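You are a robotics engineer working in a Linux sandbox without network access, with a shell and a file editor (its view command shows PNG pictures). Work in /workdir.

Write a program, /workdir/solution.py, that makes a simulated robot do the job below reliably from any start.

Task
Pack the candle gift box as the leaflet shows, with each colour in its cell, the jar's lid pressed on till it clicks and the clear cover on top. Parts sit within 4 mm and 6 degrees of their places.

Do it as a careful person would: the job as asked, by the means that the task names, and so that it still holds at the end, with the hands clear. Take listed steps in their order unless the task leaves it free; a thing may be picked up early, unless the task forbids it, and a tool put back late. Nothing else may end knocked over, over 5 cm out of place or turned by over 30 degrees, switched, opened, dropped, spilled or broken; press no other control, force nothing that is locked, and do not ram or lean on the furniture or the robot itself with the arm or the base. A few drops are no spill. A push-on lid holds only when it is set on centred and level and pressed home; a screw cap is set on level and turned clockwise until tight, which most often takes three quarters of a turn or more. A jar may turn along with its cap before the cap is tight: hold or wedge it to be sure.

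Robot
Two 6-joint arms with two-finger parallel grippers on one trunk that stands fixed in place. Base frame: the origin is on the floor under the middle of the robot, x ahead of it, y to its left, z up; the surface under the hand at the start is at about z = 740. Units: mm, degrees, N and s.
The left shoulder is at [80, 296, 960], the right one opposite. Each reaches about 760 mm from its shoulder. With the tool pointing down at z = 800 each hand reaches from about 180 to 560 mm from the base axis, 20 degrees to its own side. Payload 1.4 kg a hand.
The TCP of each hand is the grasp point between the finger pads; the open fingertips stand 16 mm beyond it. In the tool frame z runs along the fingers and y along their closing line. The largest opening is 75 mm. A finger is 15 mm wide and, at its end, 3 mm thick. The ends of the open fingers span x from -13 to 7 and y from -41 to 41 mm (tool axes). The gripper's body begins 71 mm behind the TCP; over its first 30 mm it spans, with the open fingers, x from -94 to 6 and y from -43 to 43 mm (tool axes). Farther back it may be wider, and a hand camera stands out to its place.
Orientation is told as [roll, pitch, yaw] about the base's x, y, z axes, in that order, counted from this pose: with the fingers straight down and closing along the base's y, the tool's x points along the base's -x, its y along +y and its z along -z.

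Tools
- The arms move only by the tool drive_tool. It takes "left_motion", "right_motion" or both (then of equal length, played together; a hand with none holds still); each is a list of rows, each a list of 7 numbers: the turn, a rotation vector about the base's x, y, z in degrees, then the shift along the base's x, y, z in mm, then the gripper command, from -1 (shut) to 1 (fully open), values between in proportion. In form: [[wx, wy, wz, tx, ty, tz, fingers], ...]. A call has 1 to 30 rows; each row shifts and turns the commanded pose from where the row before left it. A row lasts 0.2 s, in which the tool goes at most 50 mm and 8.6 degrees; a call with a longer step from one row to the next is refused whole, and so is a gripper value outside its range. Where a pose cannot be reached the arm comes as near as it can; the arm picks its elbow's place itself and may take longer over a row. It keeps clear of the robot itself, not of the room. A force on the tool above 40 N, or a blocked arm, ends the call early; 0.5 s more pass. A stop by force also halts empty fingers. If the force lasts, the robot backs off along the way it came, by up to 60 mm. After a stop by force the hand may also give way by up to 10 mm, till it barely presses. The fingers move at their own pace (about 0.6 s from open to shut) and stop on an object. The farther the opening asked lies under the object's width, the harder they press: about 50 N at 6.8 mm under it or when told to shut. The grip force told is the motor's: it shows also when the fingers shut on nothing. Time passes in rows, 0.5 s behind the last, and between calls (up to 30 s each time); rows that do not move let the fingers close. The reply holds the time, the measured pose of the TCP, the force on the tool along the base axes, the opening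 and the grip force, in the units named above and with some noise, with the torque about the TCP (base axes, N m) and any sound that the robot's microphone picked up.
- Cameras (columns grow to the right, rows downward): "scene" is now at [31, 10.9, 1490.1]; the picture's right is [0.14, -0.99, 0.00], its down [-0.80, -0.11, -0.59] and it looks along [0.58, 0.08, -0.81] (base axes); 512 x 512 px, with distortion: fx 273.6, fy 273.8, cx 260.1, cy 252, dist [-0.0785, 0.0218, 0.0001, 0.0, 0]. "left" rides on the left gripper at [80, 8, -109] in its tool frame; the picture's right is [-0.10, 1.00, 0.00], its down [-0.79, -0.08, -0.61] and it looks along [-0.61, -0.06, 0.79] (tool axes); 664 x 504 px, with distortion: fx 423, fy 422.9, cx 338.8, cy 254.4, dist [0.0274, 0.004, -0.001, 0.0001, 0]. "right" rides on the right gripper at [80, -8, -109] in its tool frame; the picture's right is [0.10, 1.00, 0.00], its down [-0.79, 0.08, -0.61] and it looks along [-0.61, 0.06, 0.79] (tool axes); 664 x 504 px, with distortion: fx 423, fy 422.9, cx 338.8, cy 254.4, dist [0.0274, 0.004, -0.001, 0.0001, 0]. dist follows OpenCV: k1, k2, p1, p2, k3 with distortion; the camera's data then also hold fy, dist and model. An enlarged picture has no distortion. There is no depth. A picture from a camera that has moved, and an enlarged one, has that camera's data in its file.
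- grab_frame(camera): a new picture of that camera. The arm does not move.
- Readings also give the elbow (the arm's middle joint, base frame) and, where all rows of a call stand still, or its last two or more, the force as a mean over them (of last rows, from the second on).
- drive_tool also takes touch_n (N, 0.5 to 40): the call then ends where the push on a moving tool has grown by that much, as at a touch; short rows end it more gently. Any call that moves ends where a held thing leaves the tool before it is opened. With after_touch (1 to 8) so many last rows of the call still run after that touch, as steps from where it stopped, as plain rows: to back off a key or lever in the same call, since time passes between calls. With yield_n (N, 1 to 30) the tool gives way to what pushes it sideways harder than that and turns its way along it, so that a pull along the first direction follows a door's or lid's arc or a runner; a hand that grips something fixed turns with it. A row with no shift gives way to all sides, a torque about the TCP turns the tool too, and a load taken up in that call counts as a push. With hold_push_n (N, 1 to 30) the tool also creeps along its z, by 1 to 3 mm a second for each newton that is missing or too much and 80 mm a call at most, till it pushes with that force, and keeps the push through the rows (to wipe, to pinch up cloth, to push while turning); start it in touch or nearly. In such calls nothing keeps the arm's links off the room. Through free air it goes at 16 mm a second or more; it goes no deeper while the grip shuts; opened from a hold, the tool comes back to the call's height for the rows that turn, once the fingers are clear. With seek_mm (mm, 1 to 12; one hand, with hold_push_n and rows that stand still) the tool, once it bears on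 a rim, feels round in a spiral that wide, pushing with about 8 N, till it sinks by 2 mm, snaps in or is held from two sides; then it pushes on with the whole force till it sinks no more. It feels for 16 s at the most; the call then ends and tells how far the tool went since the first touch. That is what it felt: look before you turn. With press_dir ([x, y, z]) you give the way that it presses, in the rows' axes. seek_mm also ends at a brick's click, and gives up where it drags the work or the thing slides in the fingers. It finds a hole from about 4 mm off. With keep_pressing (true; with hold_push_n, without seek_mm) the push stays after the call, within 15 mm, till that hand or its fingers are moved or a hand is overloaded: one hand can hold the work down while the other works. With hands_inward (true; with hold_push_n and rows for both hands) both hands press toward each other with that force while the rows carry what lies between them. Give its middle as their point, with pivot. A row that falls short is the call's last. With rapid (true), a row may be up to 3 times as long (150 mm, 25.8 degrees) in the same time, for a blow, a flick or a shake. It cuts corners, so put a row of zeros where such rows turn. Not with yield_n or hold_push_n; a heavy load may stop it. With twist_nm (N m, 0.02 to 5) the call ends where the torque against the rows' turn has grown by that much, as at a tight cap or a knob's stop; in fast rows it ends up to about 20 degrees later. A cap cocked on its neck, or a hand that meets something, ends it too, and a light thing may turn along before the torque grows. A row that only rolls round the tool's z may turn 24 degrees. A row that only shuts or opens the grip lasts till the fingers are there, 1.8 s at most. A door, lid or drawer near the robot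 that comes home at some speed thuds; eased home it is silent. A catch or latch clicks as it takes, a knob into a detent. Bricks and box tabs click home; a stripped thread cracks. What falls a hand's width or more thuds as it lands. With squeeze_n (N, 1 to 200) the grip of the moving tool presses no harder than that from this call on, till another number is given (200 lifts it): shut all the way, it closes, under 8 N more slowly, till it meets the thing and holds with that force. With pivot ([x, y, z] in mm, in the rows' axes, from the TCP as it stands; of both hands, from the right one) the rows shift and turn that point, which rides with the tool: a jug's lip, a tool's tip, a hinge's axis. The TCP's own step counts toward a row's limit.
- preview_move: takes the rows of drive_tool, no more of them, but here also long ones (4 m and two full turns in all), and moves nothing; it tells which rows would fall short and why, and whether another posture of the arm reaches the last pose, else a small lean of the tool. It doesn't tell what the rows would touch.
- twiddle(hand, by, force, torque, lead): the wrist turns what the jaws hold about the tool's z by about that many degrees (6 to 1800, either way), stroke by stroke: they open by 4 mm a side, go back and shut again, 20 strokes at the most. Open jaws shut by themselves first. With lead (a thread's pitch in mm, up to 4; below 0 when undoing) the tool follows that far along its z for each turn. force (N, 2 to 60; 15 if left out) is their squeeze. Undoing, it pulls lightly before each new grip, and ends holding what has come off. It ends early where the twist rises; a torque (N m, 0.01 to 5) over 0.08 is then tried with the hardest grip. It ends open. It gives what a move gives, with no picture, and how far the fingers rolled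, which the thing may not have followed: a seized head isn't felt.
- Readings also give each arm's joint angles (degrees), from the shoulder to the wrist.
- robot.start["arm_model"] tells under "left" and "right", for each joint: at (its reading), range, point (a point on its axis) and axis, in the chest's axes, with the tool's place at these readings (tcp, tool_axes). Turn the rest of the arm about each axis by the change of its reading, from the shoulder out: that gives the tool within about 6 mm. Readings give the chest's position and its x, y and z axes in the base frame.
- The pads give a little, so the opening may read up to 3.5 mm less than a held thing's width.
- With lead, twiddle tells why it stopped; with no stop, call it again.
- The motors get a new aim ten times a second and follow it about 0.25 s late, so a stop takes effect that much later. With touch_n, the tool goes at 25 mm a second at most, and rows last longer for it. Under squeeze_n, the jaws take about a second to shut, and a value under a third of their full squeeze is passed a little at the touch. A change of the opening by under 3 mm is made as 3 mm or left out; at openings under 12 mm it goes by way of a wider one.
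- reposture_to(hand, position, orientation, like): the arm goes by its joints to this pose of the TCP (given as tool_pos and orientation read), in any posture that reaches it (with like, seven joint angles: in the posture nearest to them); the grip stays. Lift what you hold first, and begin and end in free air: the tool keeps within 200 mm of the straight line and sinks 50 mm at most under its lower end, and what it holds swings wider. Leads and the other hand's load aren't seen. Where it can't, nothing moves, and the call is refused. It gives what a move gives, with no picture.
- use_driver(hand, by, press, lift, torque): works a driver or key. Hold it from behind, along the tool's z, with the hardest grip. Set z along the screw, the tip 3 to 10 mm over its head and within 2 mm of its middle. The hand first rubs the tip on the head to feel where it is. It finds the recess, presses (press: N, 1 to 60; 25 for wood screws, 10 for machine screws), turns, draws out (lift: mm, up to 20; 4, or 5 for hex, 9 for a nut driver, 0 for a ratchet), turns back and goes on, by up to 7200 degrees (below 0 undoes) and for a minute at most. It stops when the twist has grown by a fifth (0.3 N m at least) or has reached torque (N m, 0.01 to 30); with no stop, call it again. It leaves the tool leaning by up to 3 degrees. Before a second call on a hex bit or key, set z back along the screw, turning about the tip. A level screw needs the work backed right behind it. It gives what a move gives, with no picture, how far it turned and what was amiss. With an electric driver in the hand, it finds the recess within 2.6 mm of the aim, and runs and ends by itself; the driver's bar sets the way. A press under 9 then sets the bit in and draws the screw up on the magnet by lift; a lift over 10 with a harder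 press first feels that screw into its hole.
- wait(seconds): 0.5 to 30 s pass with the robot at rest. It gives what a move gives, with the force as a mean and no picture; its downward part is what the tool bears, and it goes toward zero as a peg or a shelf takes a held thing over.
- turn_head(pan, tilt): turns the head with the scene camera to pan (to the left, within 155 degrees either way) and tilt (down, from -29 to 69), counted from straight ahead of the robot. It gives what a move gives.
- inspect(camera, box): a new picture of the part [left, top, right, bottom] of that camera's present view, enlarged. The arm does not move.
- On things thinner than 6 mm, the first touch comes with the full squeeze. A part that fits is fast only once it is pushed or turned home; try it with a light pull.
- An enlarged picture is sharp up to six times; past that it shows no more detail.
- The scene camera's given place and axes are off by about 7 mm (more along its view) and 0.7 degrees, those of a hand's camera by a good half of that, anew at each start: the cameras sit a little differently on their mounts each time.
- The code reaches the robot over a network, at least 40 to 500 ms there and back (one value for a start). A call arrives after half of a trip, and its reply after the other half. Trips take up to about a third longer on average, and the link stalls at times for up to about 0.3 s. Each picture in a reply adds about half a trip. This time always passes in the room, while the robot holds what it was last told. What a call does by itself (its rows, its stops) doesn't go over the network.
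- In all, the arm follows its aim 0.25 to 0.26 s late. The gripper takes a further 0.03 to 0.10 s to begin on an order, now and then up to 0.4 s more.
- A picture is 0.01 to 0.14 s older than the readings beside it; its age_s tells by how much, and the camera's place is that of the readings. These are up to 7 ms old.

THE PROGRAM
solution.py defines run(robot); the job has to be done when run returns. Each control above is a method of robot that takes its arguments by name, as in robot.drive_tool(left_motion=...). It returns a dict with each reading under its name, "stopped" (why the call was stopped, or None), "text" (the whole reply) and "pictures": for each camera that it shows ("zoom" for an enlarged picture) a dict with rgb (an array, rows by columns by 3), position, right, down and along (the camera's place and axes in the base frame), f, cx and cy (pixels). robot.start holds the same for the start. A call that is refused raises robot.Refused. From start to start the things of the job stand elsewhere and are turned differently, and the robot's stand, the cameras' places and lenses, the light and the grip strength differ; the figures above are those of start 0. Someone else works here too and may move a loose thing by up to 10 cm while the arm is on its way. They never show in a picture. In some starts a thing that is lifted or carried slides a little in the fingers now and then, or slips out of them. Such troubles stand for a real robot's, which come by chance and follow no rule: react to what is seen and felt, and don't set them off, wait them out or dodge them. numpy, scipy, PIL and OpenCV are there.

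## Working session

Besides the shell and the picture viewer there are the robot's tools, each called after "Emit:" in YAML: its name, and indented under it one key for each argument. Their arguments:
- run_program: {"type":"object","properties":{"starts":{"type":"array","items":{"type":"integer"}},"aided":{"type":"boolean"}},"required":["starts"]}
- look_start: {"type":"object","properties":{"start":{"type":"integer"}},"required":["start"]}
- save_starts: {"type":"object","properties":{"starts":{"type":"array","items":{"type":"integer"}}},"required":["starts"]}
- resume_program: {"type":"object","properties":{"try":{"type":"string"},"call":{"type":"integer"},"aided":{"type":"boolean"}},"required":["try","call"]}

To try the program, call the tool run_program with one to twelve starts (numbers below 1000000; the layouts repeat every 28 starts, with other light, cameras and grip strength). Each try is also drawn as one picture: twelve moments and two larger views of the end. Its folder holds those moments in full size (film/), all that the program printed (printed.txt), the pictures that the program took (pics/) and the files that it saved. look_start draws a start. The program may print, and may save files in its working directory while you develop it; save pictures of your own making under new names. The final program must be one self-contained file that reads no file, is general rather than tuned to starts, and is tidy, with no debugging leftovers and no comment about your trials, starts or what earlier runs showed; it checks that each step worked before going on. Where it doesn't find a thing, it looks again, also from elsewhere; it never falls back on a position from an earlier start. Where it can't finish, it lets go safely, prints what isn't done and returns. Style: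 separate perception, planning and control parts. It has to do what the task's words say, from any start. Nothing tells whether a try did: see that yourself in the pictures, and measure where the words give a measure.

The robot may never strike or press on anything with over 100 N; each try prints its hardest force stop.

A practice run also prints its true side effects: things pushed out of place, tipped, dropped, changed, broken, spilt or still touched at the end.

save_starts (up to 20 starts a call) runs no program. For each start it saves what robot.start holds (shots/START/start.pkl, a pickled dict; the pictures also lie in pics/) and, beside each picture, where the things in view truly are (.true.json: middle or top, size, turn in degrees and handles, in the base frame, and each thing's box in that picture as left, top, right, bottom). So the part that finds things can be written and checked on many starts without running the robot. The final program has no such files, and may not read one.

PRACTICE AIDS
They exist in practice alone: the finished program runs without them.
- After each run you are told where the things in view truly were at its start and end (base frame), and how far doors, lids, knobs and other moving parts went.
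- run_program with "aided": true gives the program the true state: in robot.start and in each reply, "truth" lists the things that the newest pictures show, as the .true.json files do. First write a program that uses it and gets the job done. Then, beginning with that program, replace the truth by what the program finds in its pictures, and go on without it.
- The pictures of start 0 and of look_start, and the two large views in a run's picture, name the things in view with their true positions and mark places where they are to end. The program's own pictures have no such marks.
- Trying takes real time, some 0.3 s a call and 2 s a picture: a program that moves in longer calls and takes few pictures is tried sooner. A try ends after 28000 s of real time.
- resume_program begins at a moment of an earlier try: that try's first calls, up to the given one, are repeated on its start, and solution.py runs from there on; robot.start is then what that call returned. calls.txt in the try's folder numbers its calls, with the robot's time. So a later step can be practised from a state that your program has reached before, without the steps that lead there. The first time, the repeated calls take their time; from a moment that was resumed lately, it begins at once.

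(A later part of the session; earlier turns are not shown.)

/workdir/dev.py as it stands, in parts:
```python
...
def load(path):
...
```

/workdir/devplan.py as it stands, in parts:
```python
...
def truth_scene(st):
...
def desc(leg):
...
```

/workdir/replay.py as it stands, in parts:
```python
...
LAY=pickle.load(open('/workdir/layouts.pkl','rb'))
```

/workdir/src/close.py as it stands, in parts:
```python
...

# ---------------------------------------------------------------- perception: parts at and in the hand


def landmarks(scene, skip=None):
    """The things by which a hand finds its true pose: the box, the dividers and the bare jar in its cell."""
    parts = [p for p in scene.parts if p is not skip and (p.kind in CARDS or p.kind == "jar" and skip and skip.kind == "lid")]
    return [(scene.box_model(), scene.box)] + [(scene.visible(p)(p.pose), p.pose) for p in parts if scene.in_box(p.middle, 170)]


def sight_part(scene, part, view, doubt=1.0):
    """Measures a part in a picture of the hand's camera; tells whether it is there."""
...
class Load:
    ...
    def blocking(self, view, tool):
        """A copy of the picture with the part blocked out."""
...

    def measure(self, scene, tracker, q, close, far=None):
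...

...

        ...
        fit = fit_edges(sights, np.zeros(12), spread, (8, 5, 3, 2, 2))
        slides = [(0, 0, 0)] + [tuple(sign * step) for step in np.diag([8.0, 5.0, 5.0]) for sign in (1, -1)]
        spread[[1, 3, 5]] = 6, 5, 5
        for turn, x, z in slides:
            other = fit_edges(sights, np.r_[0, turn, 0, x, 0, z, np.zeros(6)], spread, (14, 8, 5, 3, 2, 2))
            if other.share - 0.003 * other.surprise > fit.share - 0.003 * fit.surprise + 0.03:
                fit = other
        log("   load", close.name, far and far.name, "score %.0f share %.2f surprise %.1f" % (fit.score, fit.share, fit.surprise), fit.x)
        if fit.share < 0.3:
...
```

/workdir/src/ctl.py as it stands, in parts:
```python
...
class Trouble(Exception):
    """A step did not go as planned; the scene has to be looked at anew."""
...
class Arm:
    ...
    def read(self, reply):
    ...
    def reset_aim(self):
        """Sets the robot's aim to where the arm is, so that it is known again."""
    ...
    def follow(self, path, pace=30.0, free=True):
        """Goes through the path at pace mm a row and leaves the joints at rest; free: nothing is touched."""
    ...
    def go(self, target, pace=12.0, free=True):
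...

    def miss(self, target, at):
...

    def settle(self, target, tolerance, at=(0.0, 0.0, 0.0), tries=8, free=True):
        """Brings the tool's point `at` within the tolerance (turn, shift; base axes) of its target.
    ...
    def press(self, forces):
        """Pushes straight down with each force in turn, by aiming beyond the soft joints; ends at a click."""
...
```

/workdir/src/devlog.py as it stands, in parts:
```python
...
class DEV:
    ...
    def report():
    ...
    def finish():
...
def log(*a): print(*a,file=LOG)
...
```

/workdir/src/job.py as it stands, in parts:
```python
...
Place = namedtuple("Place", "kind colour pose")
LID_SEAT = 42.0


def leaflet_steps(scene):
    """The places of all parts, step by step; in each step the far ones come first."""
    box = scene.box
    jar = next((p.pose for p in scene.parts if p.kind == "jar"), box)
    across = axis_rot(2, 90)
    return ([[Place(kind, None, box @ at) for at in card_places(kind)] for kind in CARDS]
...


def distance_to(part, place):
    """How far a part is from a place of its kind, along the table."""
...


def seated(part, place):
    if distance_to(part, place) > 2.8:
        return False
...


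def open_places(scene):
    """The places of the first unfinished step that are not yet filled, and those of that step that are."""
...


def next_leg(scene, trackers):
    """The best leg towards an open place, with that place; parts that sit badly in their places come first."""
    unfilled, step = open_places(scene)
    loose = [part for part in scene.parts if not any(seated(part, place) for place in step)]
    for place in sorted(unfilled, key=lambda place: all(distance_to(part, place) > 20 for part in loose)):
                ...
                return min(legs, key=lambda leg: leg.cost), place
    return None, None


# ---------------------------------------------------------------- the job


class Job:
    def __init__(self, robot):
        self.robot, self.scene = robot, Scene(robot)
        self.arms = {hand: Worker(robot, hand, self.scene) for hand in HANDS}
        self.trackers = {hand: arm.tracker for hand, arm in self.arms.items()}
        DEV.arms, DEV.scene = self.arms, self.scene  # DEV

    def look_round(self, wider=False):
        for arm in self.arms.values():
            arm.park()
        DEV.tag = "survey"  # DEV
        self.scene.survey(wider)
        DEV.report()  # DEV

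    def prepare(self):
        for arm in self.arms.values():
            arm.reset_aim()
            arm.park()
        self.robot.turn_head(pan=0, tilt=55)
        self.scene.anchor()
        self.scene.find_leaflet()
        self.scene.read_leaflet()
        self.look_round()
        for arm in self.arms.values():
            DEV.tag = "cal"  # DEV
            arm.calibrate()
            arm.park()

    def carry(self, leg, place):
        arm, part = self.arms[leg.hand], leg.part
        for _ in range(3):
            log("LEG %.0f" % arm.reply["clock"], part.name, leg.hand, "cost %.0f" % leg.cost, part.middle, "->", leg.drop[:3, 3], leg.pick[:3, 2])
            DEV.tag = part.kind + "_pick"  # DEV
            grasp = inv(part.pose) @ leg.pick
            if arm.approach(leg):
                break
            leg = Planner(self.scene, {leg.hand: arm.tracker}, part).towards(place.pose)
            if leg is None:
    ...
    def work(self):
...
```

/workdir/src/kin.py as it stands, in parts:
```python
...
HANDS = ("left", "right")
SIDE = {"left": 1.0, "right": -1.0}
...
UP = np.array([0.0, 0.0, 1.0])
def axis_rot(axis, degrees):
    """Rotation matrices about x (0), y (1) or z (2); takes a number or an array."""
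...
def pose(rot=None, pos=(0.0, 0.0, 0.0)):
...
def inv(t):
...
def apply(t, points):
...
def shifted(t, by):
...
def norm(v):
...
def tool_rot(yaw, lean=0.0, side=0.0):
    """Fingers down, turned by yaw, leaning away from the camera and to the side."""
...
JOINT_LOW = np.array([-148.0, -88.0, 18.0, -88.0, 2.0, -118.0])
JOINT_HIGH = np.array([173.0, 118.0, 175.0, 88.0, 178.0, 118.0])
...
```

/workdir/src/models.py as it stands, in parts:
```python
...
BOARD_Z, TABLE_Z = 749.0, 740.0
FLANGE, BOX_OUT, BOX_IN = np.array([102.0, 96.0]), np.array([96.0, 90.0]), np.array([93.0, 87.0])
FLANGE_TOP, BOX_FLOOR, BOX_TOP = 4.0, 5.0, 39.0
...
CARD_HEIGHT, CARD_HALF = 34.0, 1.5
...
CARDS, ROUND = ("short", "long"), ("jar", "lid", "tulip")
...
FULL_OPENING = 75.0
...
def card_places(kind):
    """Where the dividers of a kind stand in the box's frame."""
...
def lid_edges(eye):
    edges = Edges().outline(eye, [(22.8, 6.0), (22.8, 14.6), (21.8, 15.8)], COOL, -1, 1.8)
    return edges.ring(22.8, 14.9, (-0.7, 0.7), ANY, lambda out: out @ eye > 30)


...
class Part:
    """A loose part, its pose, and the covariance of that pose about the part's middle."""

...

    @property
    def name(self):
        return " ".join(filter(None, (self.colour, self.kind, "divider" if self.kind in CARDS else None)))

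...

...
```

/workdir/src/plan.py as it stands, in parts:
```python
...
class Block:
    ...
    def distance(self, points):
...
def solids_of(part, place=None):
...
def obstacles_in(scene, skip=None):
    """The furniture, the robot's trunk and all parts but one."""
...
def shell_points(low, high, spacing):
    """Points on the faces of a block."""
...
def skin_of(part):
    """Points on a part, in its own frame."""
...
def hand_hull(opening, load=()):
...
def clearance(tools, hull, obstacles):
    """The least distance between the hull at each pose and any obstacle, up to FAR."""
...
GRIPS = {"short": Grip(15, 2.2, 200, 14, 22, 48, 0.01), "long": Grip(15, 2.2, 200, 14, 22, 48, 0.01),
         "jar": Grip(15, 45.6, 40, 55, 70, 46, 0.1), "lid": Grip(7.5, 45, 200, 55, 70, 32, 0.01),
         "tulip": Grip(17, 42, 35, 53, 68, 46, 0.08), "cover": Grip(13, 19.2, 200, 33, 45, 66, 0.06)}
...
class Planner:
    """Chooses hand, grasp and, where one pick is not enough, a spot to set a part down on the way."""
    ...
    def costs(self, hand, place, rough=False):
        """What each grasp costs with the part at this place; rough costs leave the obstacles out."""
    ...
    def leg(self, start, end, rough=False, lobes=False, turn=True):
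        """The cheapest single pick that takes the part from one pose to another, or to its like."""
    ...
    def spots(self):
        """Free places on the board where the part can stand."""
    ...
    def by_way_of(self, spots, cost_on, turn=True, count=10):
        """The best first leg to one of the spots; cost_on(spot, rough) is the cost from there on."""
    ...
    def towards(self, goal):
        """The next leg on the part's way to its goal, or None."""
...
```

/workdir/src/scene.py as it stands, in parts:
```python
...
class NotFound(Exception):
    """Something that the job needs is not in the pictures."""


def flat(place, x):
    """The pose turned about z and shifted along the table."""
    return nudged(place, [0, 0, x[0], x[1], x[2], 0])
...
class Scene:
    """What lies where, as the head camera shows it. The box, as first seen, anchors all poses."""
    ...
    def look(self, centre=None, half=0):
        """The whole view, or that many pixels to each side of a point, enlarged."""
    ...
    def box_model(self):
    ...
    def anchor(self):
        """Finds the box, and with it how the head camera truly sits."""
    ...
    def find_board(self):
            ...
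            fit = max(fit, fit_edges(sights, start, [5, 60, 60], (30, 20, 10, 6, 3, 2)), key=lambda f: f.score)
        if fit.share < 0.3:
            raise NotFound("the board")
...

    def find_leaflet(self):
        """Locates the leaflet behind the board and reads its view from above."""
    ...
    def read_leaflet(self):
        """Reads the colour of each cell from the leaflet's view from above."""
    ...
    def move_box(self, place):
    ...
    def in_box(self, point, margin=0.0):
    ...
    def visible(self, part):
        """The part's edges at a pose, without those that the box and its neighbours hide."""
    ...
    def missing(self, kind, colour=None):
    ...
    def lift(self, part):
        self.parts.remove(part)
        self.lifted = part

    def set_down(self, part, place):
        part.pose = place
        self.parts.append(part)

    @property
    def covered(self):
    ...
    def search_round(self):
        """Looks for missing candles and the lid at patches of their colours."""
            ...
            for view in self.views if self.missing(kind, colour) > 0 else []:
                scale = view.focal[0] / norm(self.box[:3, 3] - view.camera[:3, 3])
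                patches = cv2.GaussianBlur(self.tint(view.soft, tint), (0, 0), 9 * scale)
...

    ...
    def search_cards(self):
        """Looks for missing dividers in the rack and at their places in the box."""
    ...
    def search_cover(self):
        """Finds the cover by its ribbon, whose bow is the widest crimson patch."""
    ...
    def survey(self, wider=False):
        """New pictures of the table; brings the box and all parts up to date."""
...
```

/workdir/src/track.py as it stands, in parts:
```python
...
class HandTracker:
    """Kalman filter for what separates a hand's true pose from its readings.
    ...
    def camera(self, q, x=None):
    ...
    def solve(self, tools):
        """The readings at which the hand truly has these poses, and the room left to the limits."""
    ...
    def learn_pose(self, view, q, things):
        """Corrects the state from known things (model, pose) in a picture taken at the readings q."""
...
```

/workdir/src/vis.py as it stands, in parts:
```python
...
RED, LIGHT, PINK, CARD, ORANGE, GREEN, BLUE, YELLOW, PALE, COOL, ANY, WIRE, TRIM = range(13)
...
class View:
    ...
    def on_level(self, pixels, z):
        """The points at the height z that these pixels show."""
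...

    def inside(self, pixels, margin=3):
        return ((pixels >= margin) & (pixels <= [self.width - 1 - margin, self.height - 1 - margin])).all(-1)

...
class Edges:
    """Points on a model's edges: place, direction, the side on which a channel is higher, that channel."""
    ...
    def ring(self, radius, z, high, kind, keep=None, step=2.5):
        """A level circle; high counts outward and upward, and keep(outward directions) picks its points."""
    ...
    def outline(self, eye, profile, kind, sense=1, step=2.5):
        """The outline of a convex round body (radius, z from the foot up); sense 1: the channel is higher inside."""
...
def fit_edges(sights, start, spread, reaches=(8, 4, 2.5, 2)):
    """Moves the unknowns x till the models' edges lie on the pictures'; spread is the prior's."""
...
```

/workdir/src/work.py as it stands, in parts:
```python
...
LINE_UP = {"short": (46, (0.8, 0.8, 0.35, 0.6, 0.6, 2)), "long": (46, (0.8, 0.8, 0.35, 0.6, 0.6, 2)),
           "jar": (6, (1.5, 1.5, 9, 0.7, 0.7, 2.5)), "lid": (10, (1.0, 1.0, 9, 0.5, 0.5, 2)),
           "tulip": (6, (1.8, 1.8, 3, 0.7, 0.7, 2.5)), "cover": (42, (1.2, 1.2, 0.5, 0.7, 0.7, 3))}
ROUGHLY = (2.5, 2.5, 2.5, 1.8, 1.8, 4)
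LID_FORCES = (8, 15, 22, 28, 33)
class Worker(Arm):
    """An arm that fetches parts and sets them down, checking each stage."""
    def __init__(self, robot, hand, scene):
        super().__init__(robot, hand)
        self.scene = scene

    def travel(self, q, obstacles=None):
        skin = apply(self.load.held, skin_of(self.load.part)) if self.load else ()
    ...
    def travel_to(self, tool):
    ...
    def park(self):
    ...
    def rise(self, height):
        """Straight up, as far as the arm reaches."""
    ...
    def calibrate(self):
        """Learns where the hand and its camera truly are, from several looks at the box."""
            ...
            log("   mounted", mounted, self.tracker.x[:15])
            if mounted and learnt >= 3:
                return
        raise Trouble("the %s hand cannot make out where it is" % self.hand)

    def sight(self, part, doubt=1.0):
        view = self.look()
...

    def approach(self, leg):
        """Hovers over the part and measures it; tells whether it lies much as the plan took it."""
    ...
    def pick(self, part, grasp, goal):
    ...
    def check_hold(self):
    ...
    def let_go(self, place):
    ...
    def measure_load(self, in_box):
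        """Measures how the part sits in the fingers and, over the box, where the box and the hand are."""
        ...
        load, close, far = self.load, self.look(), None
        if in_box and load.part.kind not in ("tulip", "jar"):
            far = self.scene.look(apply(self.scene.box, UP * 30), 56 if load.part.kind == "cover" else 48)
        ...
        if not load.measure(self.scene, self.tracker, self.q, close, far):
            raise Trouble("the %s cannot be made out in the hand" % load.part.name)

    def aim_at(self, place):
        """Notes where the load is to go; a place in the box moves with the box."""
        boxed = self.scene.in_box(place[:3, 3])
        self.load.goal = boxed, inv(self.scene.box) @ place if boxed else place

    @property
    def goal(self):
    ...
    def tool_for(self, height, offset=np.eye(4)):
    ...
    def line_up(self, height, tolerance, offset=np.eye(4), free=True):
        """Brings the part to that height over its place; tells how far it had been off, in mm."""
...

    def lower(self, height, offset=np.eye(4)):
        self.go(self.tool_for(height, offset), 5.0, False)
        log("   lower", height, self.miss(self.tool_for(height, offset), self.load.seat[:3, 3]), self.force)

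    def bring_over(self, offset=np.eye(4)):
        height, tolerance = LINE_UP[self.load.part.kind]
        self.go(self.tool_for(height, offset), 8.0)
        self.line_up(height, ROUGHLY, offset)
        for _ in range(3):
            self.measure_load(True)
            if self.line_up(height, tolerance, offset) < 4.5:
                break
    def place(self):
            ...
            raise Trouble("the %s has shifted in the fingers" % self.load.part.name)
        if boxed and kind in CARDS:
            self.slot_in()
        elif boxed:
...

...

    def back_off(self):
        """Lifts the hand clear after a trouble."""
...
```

```bash
cd /workdir; python3 - <<'E'
def sub(p,a,b,n=1):
    s=open(p).read(); assert s.count(a)>=1,(p,a); open(p,'w').write(s.replace(a,b) if n==0 else s.replace(a,b,n))
sub('src/models.py','''    edges = Edges().outline(eye, [(22.8, 6.0), (22.8, 14.6), (21.8, 15.8)], COOL, -1, 1.8)
    return edges.ring(22.8, 14.9, (-0.7, 0.7), ANY, lambda out: out @ eye > 30)
''','''    profile = [(22.8, 6.0), (22.8, 14.6), (21.8, 15.8)]
    edges = Edges().outline(eye, profile, COOL, -1, 1.8).ring(22.8, 14.9, (-0.7, 0.7), ANY, lambda out: out @ eye > 30)
    if norm(eye) < 250:
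        edges.outline(eye, profile, ANY, -1, 1.8).ring(21.8, 15.9, (1, 0), ANY, lambda out: out @ eye > 30)
    return edges
''')
sub('src/close.py','''    """The things by which a hand finds its true pose: the box, the dividers and the bare jar in its cell."""
    parts = [p for p in scene.parts if p is not skip and (p.kind in CARDS or p.kind == "jar" and skip and skip.kind == "lid")]
    return [(scene.box_model(), scene.box)] + [(scene.visible(p)(p.pose), p.pose) for p in parts if scene.in_box(p.middle, 170)]
''','''    """The things by which a hand finds its true pose: the box and the dividers."""
    cards = [p for p in scene.parts if p is not skip and p.kind in CARDS and scene.in_box(p.middle, 170)]
    return [(scene.box_model(), scene.box)] + [(scene.visible(p)(p.pose), p.pose) for p in cards]
''')
sub('src/close.py','''        slides = [(0, 0, 0)] + [tuple(sign * step) for step in np.diag([8.0, 5.0, 5.0]) for sign in (1, -1)]
        spread[[1, 3, 5]] = 6, 5, 5
        for turn, x, z in slides:
            other = fit_edges(sights, np.r_[0, turn, 0, x, 0, z, np.zeros(6)], spread, (14, 8, 5, 3, 2, 2))
            if other.share - 0.003 * other.surprise > fit.share - 0.003 * fit.surprise + 0.03:
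                fit = other
''','''        spread[[1, 3, 5]] = 6, 5, 5
        slid = max((fit_edges(sights, np.r_[0, turn, 0, x, 0, z, np.zeros(6)], spread, (14, 8, 5, 3, 2, 2)) for turn, x, z in SLIDES),
                   key=lambda f: f.share - 0.003 * f.surprise)
        if slid.share - 0.003 * slid.surprise > 1.2 * (fit.share - 0.003 * fit.surprise):
            fit = slid
''')
sub('src/close.py','''in the hand


def landmarks''','''in the hand

# The ways in which a part may have slid between the fingers: a turn about their closing line, and shifts along the pads.
SLIDES = np.vstack([np.zeros(3), np.diag([8.0, 5.0, 5.0]), np.diag([-8.0, -5.0, -5.0])])


def landmarks''')
sub('src/close.py','if fit.share < 0.3:','if fit.share < 0.27:')
sub('src/scene.py','''    @property
    def covered(self):''','''    def first(self, kind):
        return next((part for part in self.parts if part.kind == kind), None)

    @property
    def covered(self):''')
# worker
sub('src/work.py','"lid": (10, (1.0','"lid": (14, (1.0')
sub('src/work.py','''ROUGHLY =''','''# The same for a divider just over the guides or slots that take it.
MOUTH = {"short": (29, (1.2, 1.2, 0.4, 0.7, 1.8, 3)), "long": (20, (1.2, 1.2, 0.4, 1.8, 0.5, 3))}
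ROUGHLY =''')
sub('src/work.py','if in_box and load.part.kind not in ("tulip", "jar"):','if in_box and load.part.kind not in ROUND:')
sub('src/work.py','''            raise Trouble("the %s cannot be made out in the hand" % load.part.name)
''','''            raise Trouble("the %s cannot be made out in the hand" % load.part.name)
        if in_box and load.part.kind == "lid":
            jar = self.scene.first("jar")
            if jar is None or not sight_part(self.scene, jar, load.blocking(close, self.tool), 0.5):
                raise Trouble("the jar is not where it was")
            self.aim_at(shifted(self.goal, (jar.middle - self.goal[:3, 3]) * (1, 1, 0)))
''')
sub('src/work.py','''    def lower(self, height, offset=np.eye(4)):
        self.go(self.tool_for(height, offset), 5.0, False)
        log("   lower", height, self.miss(self.tool_for(height, offset), self.load.seat[:3, 3]), self.force)
''','''    def lower(self, height, offset=np.eye(4)):
        """Takes the part down to that height over its place; tells whether it got there."""
        self.go(self.tool_for(height, offset), 5.0, False)
        log("   lower", height, self.miss(self.tool_for(height, offset), self.load.seat[:3, 3]), self.force)
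        return self.miss(self.tool_for(height, offset), self.load.seat[:3, 3])[5] > -5.5

    def height(self):
        """By how much the part's highest corner is still over its place."""
        corners = self.load.part.corners()
        return (apply(inv(self.goal) @ self.tool @ self.load.seat, corners) - corners)[:, 2].max()
''')
s=open('src/work.py').read()
a=s.index('        if boxed and kind in CARDS:\n            self.slot_in()'); b=s.index('    def back_off')
s=s[:a]+'''        if not boxed:
            self.stand_on_board()
        elif not (self.slot_in() if kind in CARDS else self.set_in()):
            raise Trouble("the %s does not go into its place" % self.load.part.name)
        self.check_hold()
        self.let_go(self.goal)

    def stand_on_board(self):
        self.go(self.tool_for(9), 8.0)
        self.line_up(9, (1.5, 1.5, 4, 3, 3, 3))
        self.lower(-3)

    def set_in(self):
        """Lowers a candle into its cell, the lid onto the jar or the cover onto the box; tells whether it got there."""
        kind = self.load.part.kind
        self.line_up(GRIPS[kind].hover, ROUGHLY)
        self.bring_over()
        if kind == "lid":
            self.lower(7.5)
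            self.line_up(7.5, (1.3, 1.3, 9, 0.6, 0.6, 3), free=False)
            self.lower(1)
            self.scene.clicked = self.press(LID_FORCES)
            return True
        return all(self.lower(height) for height in ((26, 12, -1) if kind == "cover" else (-1,)))

    def slot_in(self):
        """Dips one end of a divider into the box, slides it up to its wall, and lets the other end follow."""
        def stage(end, tilt, shift):
            return pose(axis_rot(1, end * tilt), (end * shift, 0, 0))

        end = max((1, -1), key=lambda end: min(self.tracker.solve(self.tool_for(z, stage(end, 4, -3)))[1] for z in (35, 46)))
        self.bring_over(stage(end, 4, -3))
        self.lower(35, stage(end, 4, -3))
        self.line_up(35, (1.5, 1.5, 0.8, 1.6, 1.6, 3), stage(end, 4, -3), False)
        self.lower(34, stage(end, 4, 2))
        mouth, tolerance = MOUTH[self.load.part.kind]
        self.lower(mouth - 1, stage(end, 0, 1.5))
        for _ in range(3):
            self.measure_load(True)
            log("   ends", end, self.height())
            if self.height() > CARD_HEIGHT + 0.5:
                return False
            self.line_up(min(mouth, self.height()), tolerance, free=False)
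            if self.lower(mouth - 12):
                self.lower(-1.5)
                self.measure_load(True)
                log("   ends", end, self.height())
                return self.height() < 5.5
        return False

    def drag_box(self, leg):
        """Takes the box by a wall and slides it along the board."""
        grip, shift = GRIPS[leg.part.kind], (leg.drop - leg.part.pose)[:3, 3]
        self.grip(grip.approach, 200)
        self.travel_to(shifted(leg.pick, UP * grip.hover))
        if not self.tracker.learn_pose(self.look(), self.q, landmarks(self.scene)):
            raise Trouble("the box is not where it was")
        for height in (grip.depth + 8, 0):
            self.go(shifted(leg.pick, UP * height), 8.0)
            self.settle(shifted(leg.pick, UP * height), ROUGHLY)
        self.grip(0, grip.squeeze, 7)
        self.go(shifted(self.tool, shift - UP), 6.0, False)
        self.grip(grip.approach, 200, 3)
        self.scene.move_box(shifted(self.scene.box, shift))
        self.rise(grip.hover)

'''+s[b:]
open('src/work.py','w').write(s)
E
sed -n 20,40p /workdir/build.py; cat /workdir/build.py | head -20
```

```text
"""python3 build.py [final] -> solution.py"""
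import sys,re
final='final' in sys.argv
mods='kin vis models track scene close plan ctl work'.split()+([] if final else ['devlog'])+['job']
mods+=[a for a in sys.argv[1:] if a!='final']
out=[]
for m in mods:
    t=open(f'src/{m}.py').read()
    t=re.sub(r'^from \w+ import \*\n','',t,flags=re.M)
    if final: t=re.sub(r'^(\s*?log\(.*|.*# DEV)\n','',t,flags=re.M)
    out.append(t.strip('\n')+'\n')
src='\n\n'.join(out); compile(src,'solution.py','exec')
open('solution.py','w').write(src)
```

```bash
cd /workdir; python3 - <<'E'
def sub(p,a,b,n=1):
    s=open(p).read(); assert s.count(a)>=1,(p,a); open(p,'w').write(s.replace(a,b) if n==0 else s.replace(a,b,n))
sub('src/vis.py','''    def inside(self, pixels''','''    def scale_at(self, z):
        """Pixels per millimetre at the height z, in the middle of the picture."""
        return self.focal[0] / norm(self.on_level(np.array([self.width, self.height]) / 2, z) - self.camera[:3, 3])

    def inside(self, pixels''')
sub('src/scene.py','scale = view.focal[0] / norm(self.box[:3, 3] - view.camera[:3, 3])','scale = view.scale_at(BOARD_Z)',0)
sub('src/scene.py','''                self.parts.remove(part)
        self.search_cards()
        self.search_cover()
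        self.search_round()''','''                self.parts.remove(part)
        self.search()

    def search(self):
        """Looks for all missing parts in the present pictures."""
        self.search_cards()
        self.search_cover()
        self.search_round()''')
sub('src/work.py','''        self.check_hold()
        self.let_go(self.goal)
''','''        self.check_hold()
        self.let_go(self.goal)
''')
open('src/work.py','a').write('''
    def give_up_load(self):
        """Brings the load straight down to what lies under it, and opens the fingers."""
        hull = hand_hull(self.opening, apply(self.load.held, skin_of(self.load.part)))
        drops = np.arange(0, 300, 3.0)
        room = clearance([shifted(self.tool, -UP * drop) for drop in drops], hull, obstacles_in(self.scene))
        try:
            self.go(shifted(self.tool, -UP * drops[np.argmax(room < 1)]), 6.0, False)
        finally:
            self.let_go(self.tool @ self.load.held)
''')
s=open('src/job.py').read()
a=s.index('def open_places'); b=s.index('def next_leg')
s=s[:a]+'''def filled(scene, place):
    return any(seated(part, place) for part in scene.parts) and (place.kind != "lid" or scene.clicked)


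def unfinished_steps(scene):
    """The steps that are not done, each with those of its places that are not yet filled."""
    steps = leaflet_steps(scene)[-1 if scene.covered else 0:]
    steps = [(step, [place for place in step if not filled(scene, place)]) for step in steps]
    return [(step, unfilled) for step, unfilled in steps if unfilled]


'''+s[b:]
s=s.replace('''    unfilled, step = open_places(scene)
''','''    step, unfilled = unfinished_steps(scene)[0]
''')
s=s.replace('''    jar = next((p.pose for p in scene.parts if p.kind == "jar"), box)
''','''    jar = scene.first("jar").pose if scene.first("jar") else box
''')
s=s.replace("distance_to(part, place) > 2.8","distance_to(part, place) > 3.2")
s=s.replace('''LID_SEAT = 42.0
''','''LID_SEAT = 42.0
BOX_PULL = 44.0
''')
s=s.replace('''    return None, None

''','''    return None, None


def box_pull(scene, trackers):
    """A leg that draws the box nearer by its wall, if the far divider's place is out of reach."""
    far = Part("short", scene.box @ card_places("short")[0])
    planner = Planner(scene, trackers, far)
    if scene.missing("short") > 0 or min(planner.costs(hand, far.pose).min() for hand in trackers) < HARD_REACH:
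        return None
    wall = Part("short", scene.box @ pose(axis_rot(2, 90), (-BOX_IN[0] - CARD_HALF, 0, BOX_FLOOR)))
    others = [solid for part in scene.parts if not scene.in_box(part.middle) for solid in solids_of(part)]
    flange = np.array([[*point, 0] for point in shell_points((*-FLANGE, 0), (*FLANGE, BOX_TOP), 10)])
    for share in (1.0, 0.75, 0.5):
        by = -scene.box[:3, 0] * BOX_PULL * share
        if clearance(shifted(scene.box, by), flange, others) > 3:
            return Planner(scene, trackers, wall).leg(wall.pose, shifted(wall.pose, by), turn=False)
    return None

''')
s=s.replace("BOX_PULL = 44.0\n","BOX_PULL, HARD_REACH = 44.0, 70.0\n")
a=s.index('# ---------------------------------------------------------------- the job')
s=s[:a]+'''# ---------------------------------------------------------------- the job

HEAD_POSES = [(0, 55), (0, 49), (10, 58), (-10, 58)]
# How many moves in a row may pass without a further place being filled.
PATIENCE = 9


class Job:
    def __init__(self, robot):
        self.robot, self.scene = robot, Scene(robot)
        self.arms = {hand: Worker(robot, hand, self.scene) for hand in HANDS}
        self.trackers = {hand: arm.tracker for hand, arm in self.arms.items()}
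        self.setbacks = (Trouble, NotFound, robot.Refused)
        DEV.arms, DEV.scene = self.arms, self.scene  # DEV

    def look_round(self, wider=False):
        for arm in self.arms.values():
            arm.park()
        DEV.tag = "survey"  # DEV
        self.scene.survey(wider)
        DEV.report()  # DEV

    def look_closer(self):
        """Searches for missing parts from above, with the hands' cameras."""
        DEV.tag = "closer"  # DEV
        self.scene.views = [view for arm in self.arms.values() for view in arm.overlook()]
        self.scene.search()
        DEV.report()  # DEV

    def find_furniture(self):
        for pan, tilt in HEAD_POSES:
            self.robot.turn_head(pan=pan, tilt=tilt)
            try:
                self.scene.anchor()
                self.scene.find_leaflet()
                return self.scene.read_leaflet()
            except NotFound:
                if (pan, tilt) == HEAD_POSES[-1]:
                    raise

    def prepare(self):
        for arm in self.arms.values():
            arm.reset_aim()
            arm.park()
        self.find_furniture()
        self.look_round()

    def carry(self, leg, place):
        arm, part = self.arms[leg.hand], leg.part
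        for _ in range(3):
            log("LEG %.0f" % arm.reply["clock"], part.name, leg.hand, "cost %.0f" % leg.cost, part.middle, "->", leg.drop[:3, 3], leg.pick[:3, 2])
            DEV.tag = part.kind + "_pick"  # DEV
            grasp = inv(part.pose) @ leg.pick
            if arm.approach(leg):
                break
            leg = Planner(self.scene, {leg.hand: arm.tracker}, part).towards(place.pose)
            if leg is None:
                raise Trouble("there is no grasp on the %s" % part.name)
        else:
            raise Trouble("the %s cannot be measured" % part.name)
        arm.pick(part, grasp, leg.drop)
        DEV.tag = part.kind + "_place"  # DEV
        arm.place()

    def put_down(self, arm, at_goal=True):
        """Sets down what a hand still holds: at its goal if that may yet work, else on a free spot."""
        load, planner = arm.load, Planner(self.scene, self.trackers, arm.load.part)
        load.attempts += 1
        DEV.tag = load.part.kind + "_again"  # DEV
        choices = [[arm.goal]] * (at_goal and load.attempts < 3) + [planner.spots(), [load.origin]]
        for places in choices:
            place = planner.put_down(arm.hand, load.held, places)
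            if place is not None:
                arm.aim_at(place)
                return arm.place()
        raise Trouble("there is no place for the %s" % load.part.name)

    def advance(self):
        """Makes the next move."""
        for arm in self.arms.values():
            if not arm.calibrated:
                DEV.tag = "cal"  # DEV
                arm.calibrate()
            if arm.load:
                return self.put_down(arm)
        pull = box_pull(self.scene, self.trackers) if unfinished_steps(self.scene)[0][0][0].kind == "short" else None
        if pull:
            DEV.tag = "pull"  # DEV
            return self.arms[pull.hand].drag_box(pull)
        for look_again in (lambda: None, lambda: self.look_round(True), self.look_closer):
            look_again()
            leg, place = next_leg(self.scene, self.trackers)
            if leg:
                return self.carry(leg, place)
        raise Trouble("the part for the next place cannot be found or reached")

    def attempt(self, action, *arguments):
        """Does the action, and gives the setback that it met, if any."""
        try:
            action(*arguments)
        except self.setbacks as setback:
            log("TROUBLE", setback)
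            return setback
        return None

    def places_left(self):
        return [place for _, unfilled in unfinished_steps(self.scene) for place in unfilled]

    def work(self):
        self.prepare()
        fewest, in_vain, setback = math.inf, 0, None
        while self.places_left() or any(arm.load for arm in self.arms.values()):
            left = len(self.places_left())
            fewest, in_vain = min(fewest, left), 0 if left < fewest else in_vain + 1
            if in_vain > PATIENCE:
                raise setback or Trouble("the parts do not stay in their places")
            setback = self.attempt(self.advance)
            for arm in self.arms.values() if setback else ():
                self.attempt(arm.back_off)
            if self.attempt(self.look_round):
                self.look_round()

    def clear_hands(self):
        """Sets down whatever is still held and takes both hands away."""
        for arm in self.arms.values():
            self.attempt(arm.back_off)
            if arm.load:
                self.attempt(self.put_down, arm, False)
            if arm.load:
                self.attempt(arm.give_up_load)
            self.attempt(arm.park)


def run(robot):
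    job = Job(robot)
    setback = job.attempt(job.work)
    job.clear_hands()
    if setback is None:
        print("The gift box is packed.")
    elif job.scene.scheme is None:
        print("Nothing is packed: %s." % setback)
    else:
        print("Stopped: %s." % setback)
        print("Not in place:", ", ".join(Part(kind, at, colour).name for kind, colour, at in job.places_left()))
    DEV.finish()  # DEV
'''
open('src/job.py','w').write(s)
sub('src/scene.py','''    """Something that the job needs is not in the pictures."""
''','''    """Something that the job needs is not in the pictures."""

    def __str__(self):
        return "%s cannot be found" % self.args
''')
sub('src/work.py','''        self.scene = scene

''','''        self.scene, self.calibrated = scene, False

''')
sub('src/work.py','''            if mounted and learnt >= 3:
                return
''','''            if mounted and learnt >= 3:
                self.calibrated = True
                return self.park()
''')
sub('src/work.py','''    def sight(self, part''','''    def overlook(self):
        """Pictures of this hand's side of the table from above."""
        views = []
        self.grip(FULL_OPENING, 200)
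        for x, y, yaw in ((330, 70, -25), (380, 280, 0), (330, 480, 25)):
            self.travel_to(pose(tool_rot(yaw * SIDE[self.hand], -5), (x, y * SIDE[self.hand], BOARD_Z + 210)))
            views.append(self.look())
        self.park()
        return views

    def sight(self, part''')
E
python3 - <<'E'
import sys; sys.path.insert(0,'/workdir'); sys.path.insert(0,'/workdir/src')
from devplan import *
import job
for st in (0,6,7,8,12,19):
    sc=truth_scene(st); tk={h:HandTracker(h) for h in HANDS}
    far = Part("short", sc.box @ card_places("short")[0]); pl=Planner(sc,tk,far)
    leg=job.box_pull(sc,tk)
    print(st,LAY[st][0],[round(pl.costs(h,far.pose).min()) for h in HANDS],leg and (desc(leg),leg.pick[:3,3]))
for x,y,yaw in ((330, 70, -25), (380, 280, 0), (330, 480, 25)):
    t=HandTracker('left'); q,room=t.solve(pose(tool_rot(yaw,-5),(x,y,959))); c=t.camera(q); print(q,room,c[:3,3],c[:3,3]+c[:3,2]*(749-c[2,3])/c[2,2])
E
```

```text
0 (483, 15) [7, 10] None
6 (533, 115) [8, 34] None
7 (533, -35) [28, 15] None
8 (533, 65) [12, 50] None
12 (533, -35) [28, 17] None
19 (583, 65) [10031, 10031] None
[38.26 33.48 67.01 84.37 88.85 13.22] 3.626497180301186 [ 269.69  106.73 1074.76] [448.8   -2.31 749.  ]
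[ 3.03 25.36 79.31 80.32 89.74  3.01] 7.676821208909516 [ 309.82  287.8  1074.76] [518.23 264.68 749.  ]
[-32.37  26.17  78.14  80.66  90.64  -7.34] 7.344046871504972 [ 263.1   457.41 1074.76] [461.75 524.53 749.  ]
```

```bash
cd /workdir; python3 - <<'E'
import sys; sys.path.insert(0,'/workdir'); sys.path.insert(0,'/workdir/src')
from devplan import *
import job
scene=truth_scene(19); tk={h:HandTracker(h) for h in HANDS}
wall = Part("short", scene.box @ pose(axis_rot(2, 90), (-BOX_IN[0] - CARD_HALF, 0, BOX_FLOOR)))
for p in scene.parts: print(p.name,(p.middle-scene.box[:3,3]).round(), end='; ')
pl=Planner(scene,tk,wall)
print([ (pl.costs(h,wall.pose,True).min(),pl.costs(h,wall.pose).min(),pl.costs(h,shifted(wall.pose,(-44,0,0))).min()) for h in HANDS])
print(JOINT_LOW,JOINT_HIGH)
for x,y,yaw in ((330, 70, -25), (380, 280, 0), (330, 480, 25)):
  for lean in (-5,5):
    t=HandTracker('left'); q,room=t.solve(pose(tool_rot(yaw,lean),(x,y,939))); c=t.camera(q); print(q,room,c[:3,3],c[:3,3]+c[:3,2]*(749-c[2,3])/c[2,2])
E
```

```text
short divider [  0. 230.  17.]; short divider [  0. 197.  17.]; long divider [  0. 164.  17.]; long divider [  0. 131.  17.]; pink tulip [-176. -124.   27.]; pink tulip [ -96. -158.   27.]; green tulip [ -67. -301.   27.]; green tulip [-123. -399.   27.]; orange tulip [ -52. -364.   27.]; orange tulip [-147.   40.   27.]; blue tulip [ -42. -223.   27.]; blue tulip [-171. -200.   27.]; jar [-210. -308.   19.]; cover [ 97. 387.  34.]; lid [  59. -392.    8.]; [(np.float64(3.343699477573747), np.float64(6.290133221289418), np.float64(3.6512029597435007)), (np.float64(8.25652794705231), np.float64(12.383618672138281), np.float64(5.488235755959149))]
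[-148.  -88.   18.  -88.    2. -118.] [173. 118. 175.  88. 178. 118.]
[38.26 33.39 71.7  79.78 88.85 13.22] 8.222431283605857 [ 269.69  106.73 1054.76] [437.8    4.39 749.  ]
[39.26 23.51 84.76 66.88 91.23 14.21] 21.11850415510858 [ 252.44  114.77 1040.81] [485.7  -20.16 749.  ]
[ 3.03 25.62 83.49 75.89 89.74  3.01] 12.111980253167985 [ 309.82  287.8  1054.76] [505.43 266.1  749.  ]
[ 3.28 16.09 94.82 64.09 90.29  3.26] 23.90971128108987 [ 290.79  287.8  1040.81] [559.21 264.09 749.  ]
[-32.37  26.39  82.35  76.21  90.64  -7.34] 11.78730903639348 [ 263.1   457.41 1054.76] [449.56 520.41 749.  ]
[-32.97  16.9   93.78  64.37  89.31  -7.94] 23.628834272655567 [ 245.85  449.37 1040.81] [499.14 541.32 749.  ]
```

```bash
cd /workdir; python3 - <<'E'
def sub(p,a,b,n=1):
    s=open(p).read(); assert s.count(a)>=1,(p,a); open(p,'w').write(s.replace(a,b) if n==0 else s.replace(a,b,n))
s=open('src/job.py').read()
a=s.index('def box_pull'); b=s.index('# ---------------------------------------------------------------- the job')
s=s[:a]+'''def box_pull(scene, trackers):
    """If the far divider's place is out of reach: a leg that draws the box nearer by its wall, or first clears its way."""
    far = Part("short", scene.box @ card_places("short")[0])
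    if any(p.kind in CARDS and scene.in_box(p.middle) for p in scene.parts):
        return None
    if min(Planner(scene, trackers, far).costs(hand, far.pose).min() for hand in trackers) < HARD_REACH:
        return None
    by = -scene.box[:3, 0] * BOX_PULL
    way = Block(scene.box, (-FLANGE[0] - BOX_PULL, -FLANGE[1], 0), (0, FLANGE[1], 100))
    for part in scene.parts:
        if part.kind not in CARDS and way.distance(apply(part.pose, skin_of(part))).min() < 8:
            planner = Planner(scene, trackers, part)
            spots = [spot for spot in planner.spots() if way.distance(apply(spot, skin_of(part))).min() > 25]
            return planner.by_way_of(spots, lambda spot, rough: 0.0)
    wall = Part("short", scene.box @ pose(axis_rot(2, 90), (-BOX_IN[0] - CARD_HALF, 0, BOX_FLOOR)))
    return Planner(scene, trackers, wall).leg(wall.pose, shifted(wall.pose, by), turn=False)


'''+s[b:]
open('src/job.py','w').write(s)
sub('src/job.py','''        pull = box_pull(self.scene, self.trackers) if unfinished_steps(self.scene)[0][0][0].kind == "short" else None
        if pull:
            DEV.tag = "pull"  # DEV
            return self.arms[pull.hand].drag_box(pull)
''','''        leg = box_pull(self.scene, self.trackers)
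        if leg:
            DEV.tag = "pull"  # DEV
            return self.carry(leg, leg.drop) if leg.part in self.scene.parts else self.arms[leg.hand].drag_box(leg)
''')
sub('src/job.py','def carry(self, leg, place):','def carry(self, leg, goal):')
sub('src/job.py','part).towards(place.pose)\n            if leg is None','part).towards(goal)\n            if leg is None')
sub('src/job.py','return self.carry(leg, place)','return self.carry(leg, place.pose)')
sub('src/work.py','''((330, 70, -25), (380, 280, 0), (330, 480, 25)):
            self.travel_to(pose(tool_rot(yaw * SIDE[self.hand], -5), (x, y * SIDE[self.hand], BOARD_Z + 210)))''','''((310, 110, -25), (340, 290, 0), (310, 440, 25)):
            self.travel_to(pose(tool_rot(yaw * SIDE[self.hand], 2), (x, y * SIDE[self.hand], BOARD_Z + 195)))''')
E
python3 - <<'E'
import sys; sys.path.insert(0,'/workdir'); sys.path.insert(0,'/workdir/src')
from devplan import *
import job
sc=truth_scene(19); tk={h:HandTracker(h) for h in HANDS}
for i in range(3):
    leg=job.box_pull(sc,tk)
    print(leg and (leg.part.name,desc(leg),leg.pick[:3,3],leg.drop[:3,3]))
    if leg and leg.part in sc.parts: leg.part.pose=leg.drop
    elif leg: sc.move_box(shifted(sc.box,(leg.drop-leg.part.pose)[:3,3]))
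E
python3 build.py
```

```text
('orange tulip', 'L10(24)', array([433.19, 106.43, 802.69]), array([436., 210., 749.]))
('short divider', 'L10(9)', array([488.5 ,  67.86, 789.69]), array([444.5,  65. , 754. ]))
None
```

Emit:
run_program:
  starts: [0,3,5,19]
  aided: true

```text
start 0: the program ran to its end; ended at 761 s after 438 calls; force stops 0; side effects: none; picture: runs/019_start0/film.png
truly, at the start (base frame, mm): short card divider middle [483.0, 245.0, 766.0], turned 0.0 degrees; short card divider middle [483.0, 212.0, 766.0], turned 0.0 degrees; long card divider middle [483.0, 179.0, 766.0], turned 0.0 degrees; long card divider middle [483.0, 146.0, 766.0], turned 0.0 degrees; pink tulip gift candle middle [534.0, -355.0, 776.0], turned 131.0 degrees; pink tulip gift candle middle [327.0, -172.0, 776.0], turned 146.0 degrees; green tulip gift candle middle [342.0, 179.0, 776.0], turned -109.0 degrees; green tulip gift candle middle [369.0, -352.0, 776.0], turned 131.0 degrees; orange tulip gift candle middle [508.0, -228.0, 776.0], turned -141.0 degrees; orange tulip gift candle middle [342.0, -32.0, 776.0], turned 176.0 degrees; blue tulip gift candle middle [311.0, -279.0, 776.0], turned 117.0 degrees; blue tulip gift candle middle [518.0, -135.0, 776.0], turned -90.0 degrees; white jar candle middle [403.0, -194.0, 773.0], turned -4.0 degrees; clear box cover middle [412.0, 436.0, 794.0], turned 82.0 degrees; wooden jar lid middle [438.0, -360.0, 757.0], turned 90.0 degrees; gift box board middle [448.0, 40.0, 751.0], turned -90.0 degrees
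truly, at the end (base frame, mm): short card divider middle [515.0, -1.0, 771.0], turned -90.0 degrees; short card divider middle [453.0, -1.0, 771.0], turned -90.0 degrees; long card divider middle [484.0, -29.0, 771.0], turned 0.0 degrees; long card divider middle [484.0, 29.0, 771.0], turned 0.0 degrees; pink tulip gift candle middle [534.0, -355.0, 776.0], turned 131.0 degrees; pink tulip gift candle middle [327.0, -172.0, 776.0], turned 146.0 degrees; green tulip gift candle middle [342.0, 179.0, 776.0], turned -109.0 degrees; green tulip gift candle middle [369.0, -352.0, 776.0], turned 131.0 degrees; orange tulip gift candle middle [508.0, -228.0, 776.0], turned -141.0 degrees; orange tulip gift candle middle [342.0, -32.0, 776.0], turned 176.0 degrees; blue tulip gift candle middle [311.0, -279.0, 776.0], turned 117.0 degrees; blue tulip gift candle middle [518.0, -135.0, 776.0], turned -90.0 degrees; white jar candle middle [342.0, 84.0, 773.0], turned 77.0 degrees; clear box cover middle [412.0, 436.0, 794.0], turned 82.0 degrees; wooden jar lid middle [342.0, 84.0, 799.0], turned 152.0 degrees
Stopped: the part for the next place cannot be found or reached.
Not in place: jar, lid, orange tulip, green tulip, pink tulip, blue tulip, blue tulip, pink tulip, green tulip, orange tulip, cover

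start 3: the program ran to its end; ended at 590 s after 355 calls; force stops 0; side effects: none; picture: runs/019_start3/film.png
truly, at the start (base frame, mm): short card divider middle [483.0, 195.0, 766.0], turned 0.0 degrees; short card divider middle [483.0, 162.0, 766.0], turned 0.0 degrees; long card divider middle [483.0, 129.0, 766.0], turned 0.0 degrees; long card divider middle [483.0, 96.0, 766.0], turned 0.0 degrees; pink tulip gift candle middle [410.0, -185.0, 776.0], turned -39.0 degrees; pink tulip gift candle middle [275.0, -100.0, 767.0], turned -166.0 degrees; green tulip gift candle middle [280.0, -199.0, 767.0], turned -152.0 degrees; green tulip gift candle middle [349.0, -277.0, 776.0], turned 22.0 degrees; orange tulip gift candle middle [456.0, -418.0, 776.0], turned -90.0 degrees; orange tulip gift candle middle [381.0, -438.0, 776.0], turned -56.0 degrees; blue tulip gift candle middle [277.0, -398.0, 767.0], turned -153.0 degrees; blue tulip gift candle middle [514.0, -305.0, 776.0], turned 112.0 degrees; white jar candle middle [438.0, -261.0, 773.0], turned -90.0 degrees; clear box cover middle [481.0, 360.0, 794.0], turned 157.0 degrees; wooden jar lid middle [542.0, -413.0, 757.0], turned 131.0 degrees
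truly, at the end (base frame, mm): short card divider middle [451.0, -34.0, 771.0], turned -90.0 degrees; short card divider middle [513.0, -34.0, 771.0], turned -90.0 degrees; long card divider middle [482.0, -63.0, 771.0], turned 0.0 degrees; long card divider middle [482.0, -5.0, 771.0], turned 0.0 degrees; pink tulip gift candle middle [410.0, -185.0, 776.0], turned -39.0 degrees; pink tulip gift candle middle [275.0, -100.0, 767.0], turned -166.0 degrees; green tulip gift candle middle [280.0, -199.0, 767.0], turned -152.0 degrees; green tulip gift candle middle [349.0, -277.0, 776.0], turned 22.0 degrees; orange tulip gift candle middle [456.0, -418.0, 776.0], turned -90.0 degrees; orange tulip gift candle middle [381.0, -438.0, 776.0], turned -56.0 degrees; blue tulip gift candle middle [277.0, -398.0, 767.0], turned -153.0 degrees; blue tulip gift candle middle [514.0, -305.0, 776.0], turned 112.0 degrees; white jar candle middle [334.0, 53.0, 773.0], turned -51.0 degrees; clear box cover middle [481.0, 360.0, 794.0], turned 157.0 degrees; wooden jar lid middle [334.0, 53.0, 799.0], turned 171.0 degrees
Stopped: the part for the next place cannot be found or reached.
Not in place: jar, lid, orange tulip, green tulip, pink tulip, blue tulip, blue tulip, pink tulip, green tulip, orange tulip, cover

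start 5: the program ran to its end; ended at 764 s after 461 calls; force stops 0; side effects: none; picture: runs/019_start5/film.png
truly, at the start (base frame, mm): short card divider middle [433.0, 295.0, 766.0], turned 0.0 degrees; short card divider middle [433.0, 262.0, 766.0], turned 0.0 degrees; long card divider middle [433.0, 229.0, 766.0], turned 0.0 degrees; long card divider middle [433.0, 196.0, 766.0], turned 0.0 degrees; pink tulip gift candle middle [256.0, 20.0, 776.0], turned -33.0 degrees; pink tulip gift candle middle [433.0, -251.0, 776.0], turned 87.0 degrees; green tulip gift candle middle [371.0, -77.0, 776.0], turned 167.0 degrees; green tulip gift candle middle [294.0, -404.0, 759.0], turned 7.0 degrees; orange tulip gift candle middle [469.0, -405.0, 759.0], turned -159.0 degrees; orange tulip gift candle middle [226.0, -112.0, 767.0], turned -14.0 degrees; blue tulip gift candle middle [319.0, -203.0, 776.0], turned -139.0 degrees; blue tulip gift candle middle [509.0, -284.0, 776.0], turned -69.0 degrees; white jar candle middle [460.0, -115.0, 773.0], turned -62.0 degrees; clear box cover middle [358.0, 432.0, 794.0], turned 169.0 degrees; wooden jar lid middle [229.0, -202.0, 749.0], turned 112.0 degrees; gift box board middle [398.0, 90.0, 751.0], turned -90.0 degrees
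truly, at the end (base frame, mm): short card divider middle [401.0, 65.0, 771.0], turned -90.0 degrees; short card divider middle [462.0, 65.0, 771.0], turned -90.0 degrees; long card divider middle [432.0, 37.0, 771.0], turned 0.0 degrees; long card divider middle [432.0, 94.0, 771.0], turned 0.0 degrees; pink tulip gift candle middle [256.0, 20.0, 776.0], turned -33.0 degrees; pink tulip gift candle middle [433.0, -251.0, 776.0], turned 87.0 degrees; green tulip gift candle middle [371.0, -77.0, 776.0], turned 167.0 degrees; green tulip gift candle middle [294.0, -404.0, 759.0], turned 7.0 degrees; orange tulip gift candle middle [469.0, -405.0, 759.0], turned -159.0 degrees; orange tulip gift candle middle [226.0, -112.0, 767.0], turned -14.0 degrees; blue tulip gift candle middle [319.0, -203.0, 776.0], turned -139.0 degrees; blue tulip gift candle middle [509.0, -284.0, 776.0], turned -69.0 degrees; white jar candle middle [432.0, 66.0, 778.0], turned -42.0 degrees; clear box cover middle [358.0, 432.0, 794.0], turned 169.0 degrees; wooden jar lid middle [432.0, 66.0, 804.0], turned 150.0 degrees
Stopped: the part for the next place cannot be found or reached.
Not in place: lid, orange tulip, green tulip, pink tulip, blue tulip, blue tulip, pink tulip, green tulip, orange tulip, cover

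start 19: the program ran to its end; ended at 757 s after 478 calls; force stops 0; side effects: none; picture: runs/019_start19/film.png
truly, at the start (base frame, mm): short card divider middle [583.0, 295.0, 766.0], turned 0.0 degrees; short card divider middle [583.0, 262.0, 766.0], turned 0.0 degrees; long card divider middle [583.0, 229.0, 766.0], turned 0.0 degrees; long card divider middle [583.0, 196.0, 766.0], turned 0.0 degrees; pink tulip gift candle middle [407.0, -59.0, 776.0], turned -55.0 degrees; pink tulip gift candle middle [487.0, -93.0, 776.0], turned 2.0 degrees; green tulip gift candle middle [516.0, -236.0, 776.0], turned -4.0 degrees; green tulip gift candle middle [460.0, -334.0, 776.0], turned 15.0 degrees; orange tulip gift candle middle [531.0, -299.0, 776.0], turned 162.0 degrees; orange tulip gift candle middle [436.0, 105.0, 776.0], turned 142.0 degrees; blue tulip gift candle middle [541.0, -158.0, 776.0], turned 66.0 degrees; blue tulip gift candle middle [412.0, -135.0, 776.0], turned 37.0 degrees; white jar candle middle [373.0, -243.0, 768.0], turned 134.0 degrees; clear box cover middle [680.0, 452.0, 792.0], turned 5.0 degrees; wooden jar lid middle [642.0, -327.0, 757.0], turned 16.0 degrees
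truly, at the end (base frame, mm): short card divider middle [516.0, 35.0, 771.0], turned -89.0 degrees; short card divider middle [578.0, 36.0, 771.0], turned -89.0 degrees; long card divider middle [547.0, 7.0, 771.0], turned 1.0 degrees; long card divider middle [546.0, 65.0, 771.0], turned 1.0 degrees; pink tulip gift candle middle [407.0, -59.0, 776.0], turned -55.0 degrees; pink tulip gift candle middle [487.0, -93.0, 776.0], turned 2.0 degrees; green tulip gift candle middle [516.0, -235.0, 776.0], turned -6.0 degrees; green tulip gift candle middle [460.0, -334.0, 776.0], turned 15.0 degrees; orange tulip gift candle middle [531.0, -299.0, 776.0], turned 162.0 degrees; orange tulip gift candle middle [433.0, 209.0, 776.0], turned 150.0 degrees; blue tulip gift candle middle [541.0, -158.0, 776.0], turned 66.0 degrees; blue tulip gift candle middle [412.0, -135.0, 776.0], turned 37.0 degrees; white jar candle middle [451.0, -242.0, 773.0], turned 112.0 degrees; clear box cover middle [680.0, 452.0, 792.0], turned 5.0 degrees; wooden jar lid middle [451.0, -242.0, 799.0], turned -7.0 degrees
Stopped: the part for the next place cannot be found or reached.
Not in place: jar, lid, orange tulip, green tulip, pink tulip, blue tulip, blue tulip, pink tulip, green tulip, orange tulip, cover
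```

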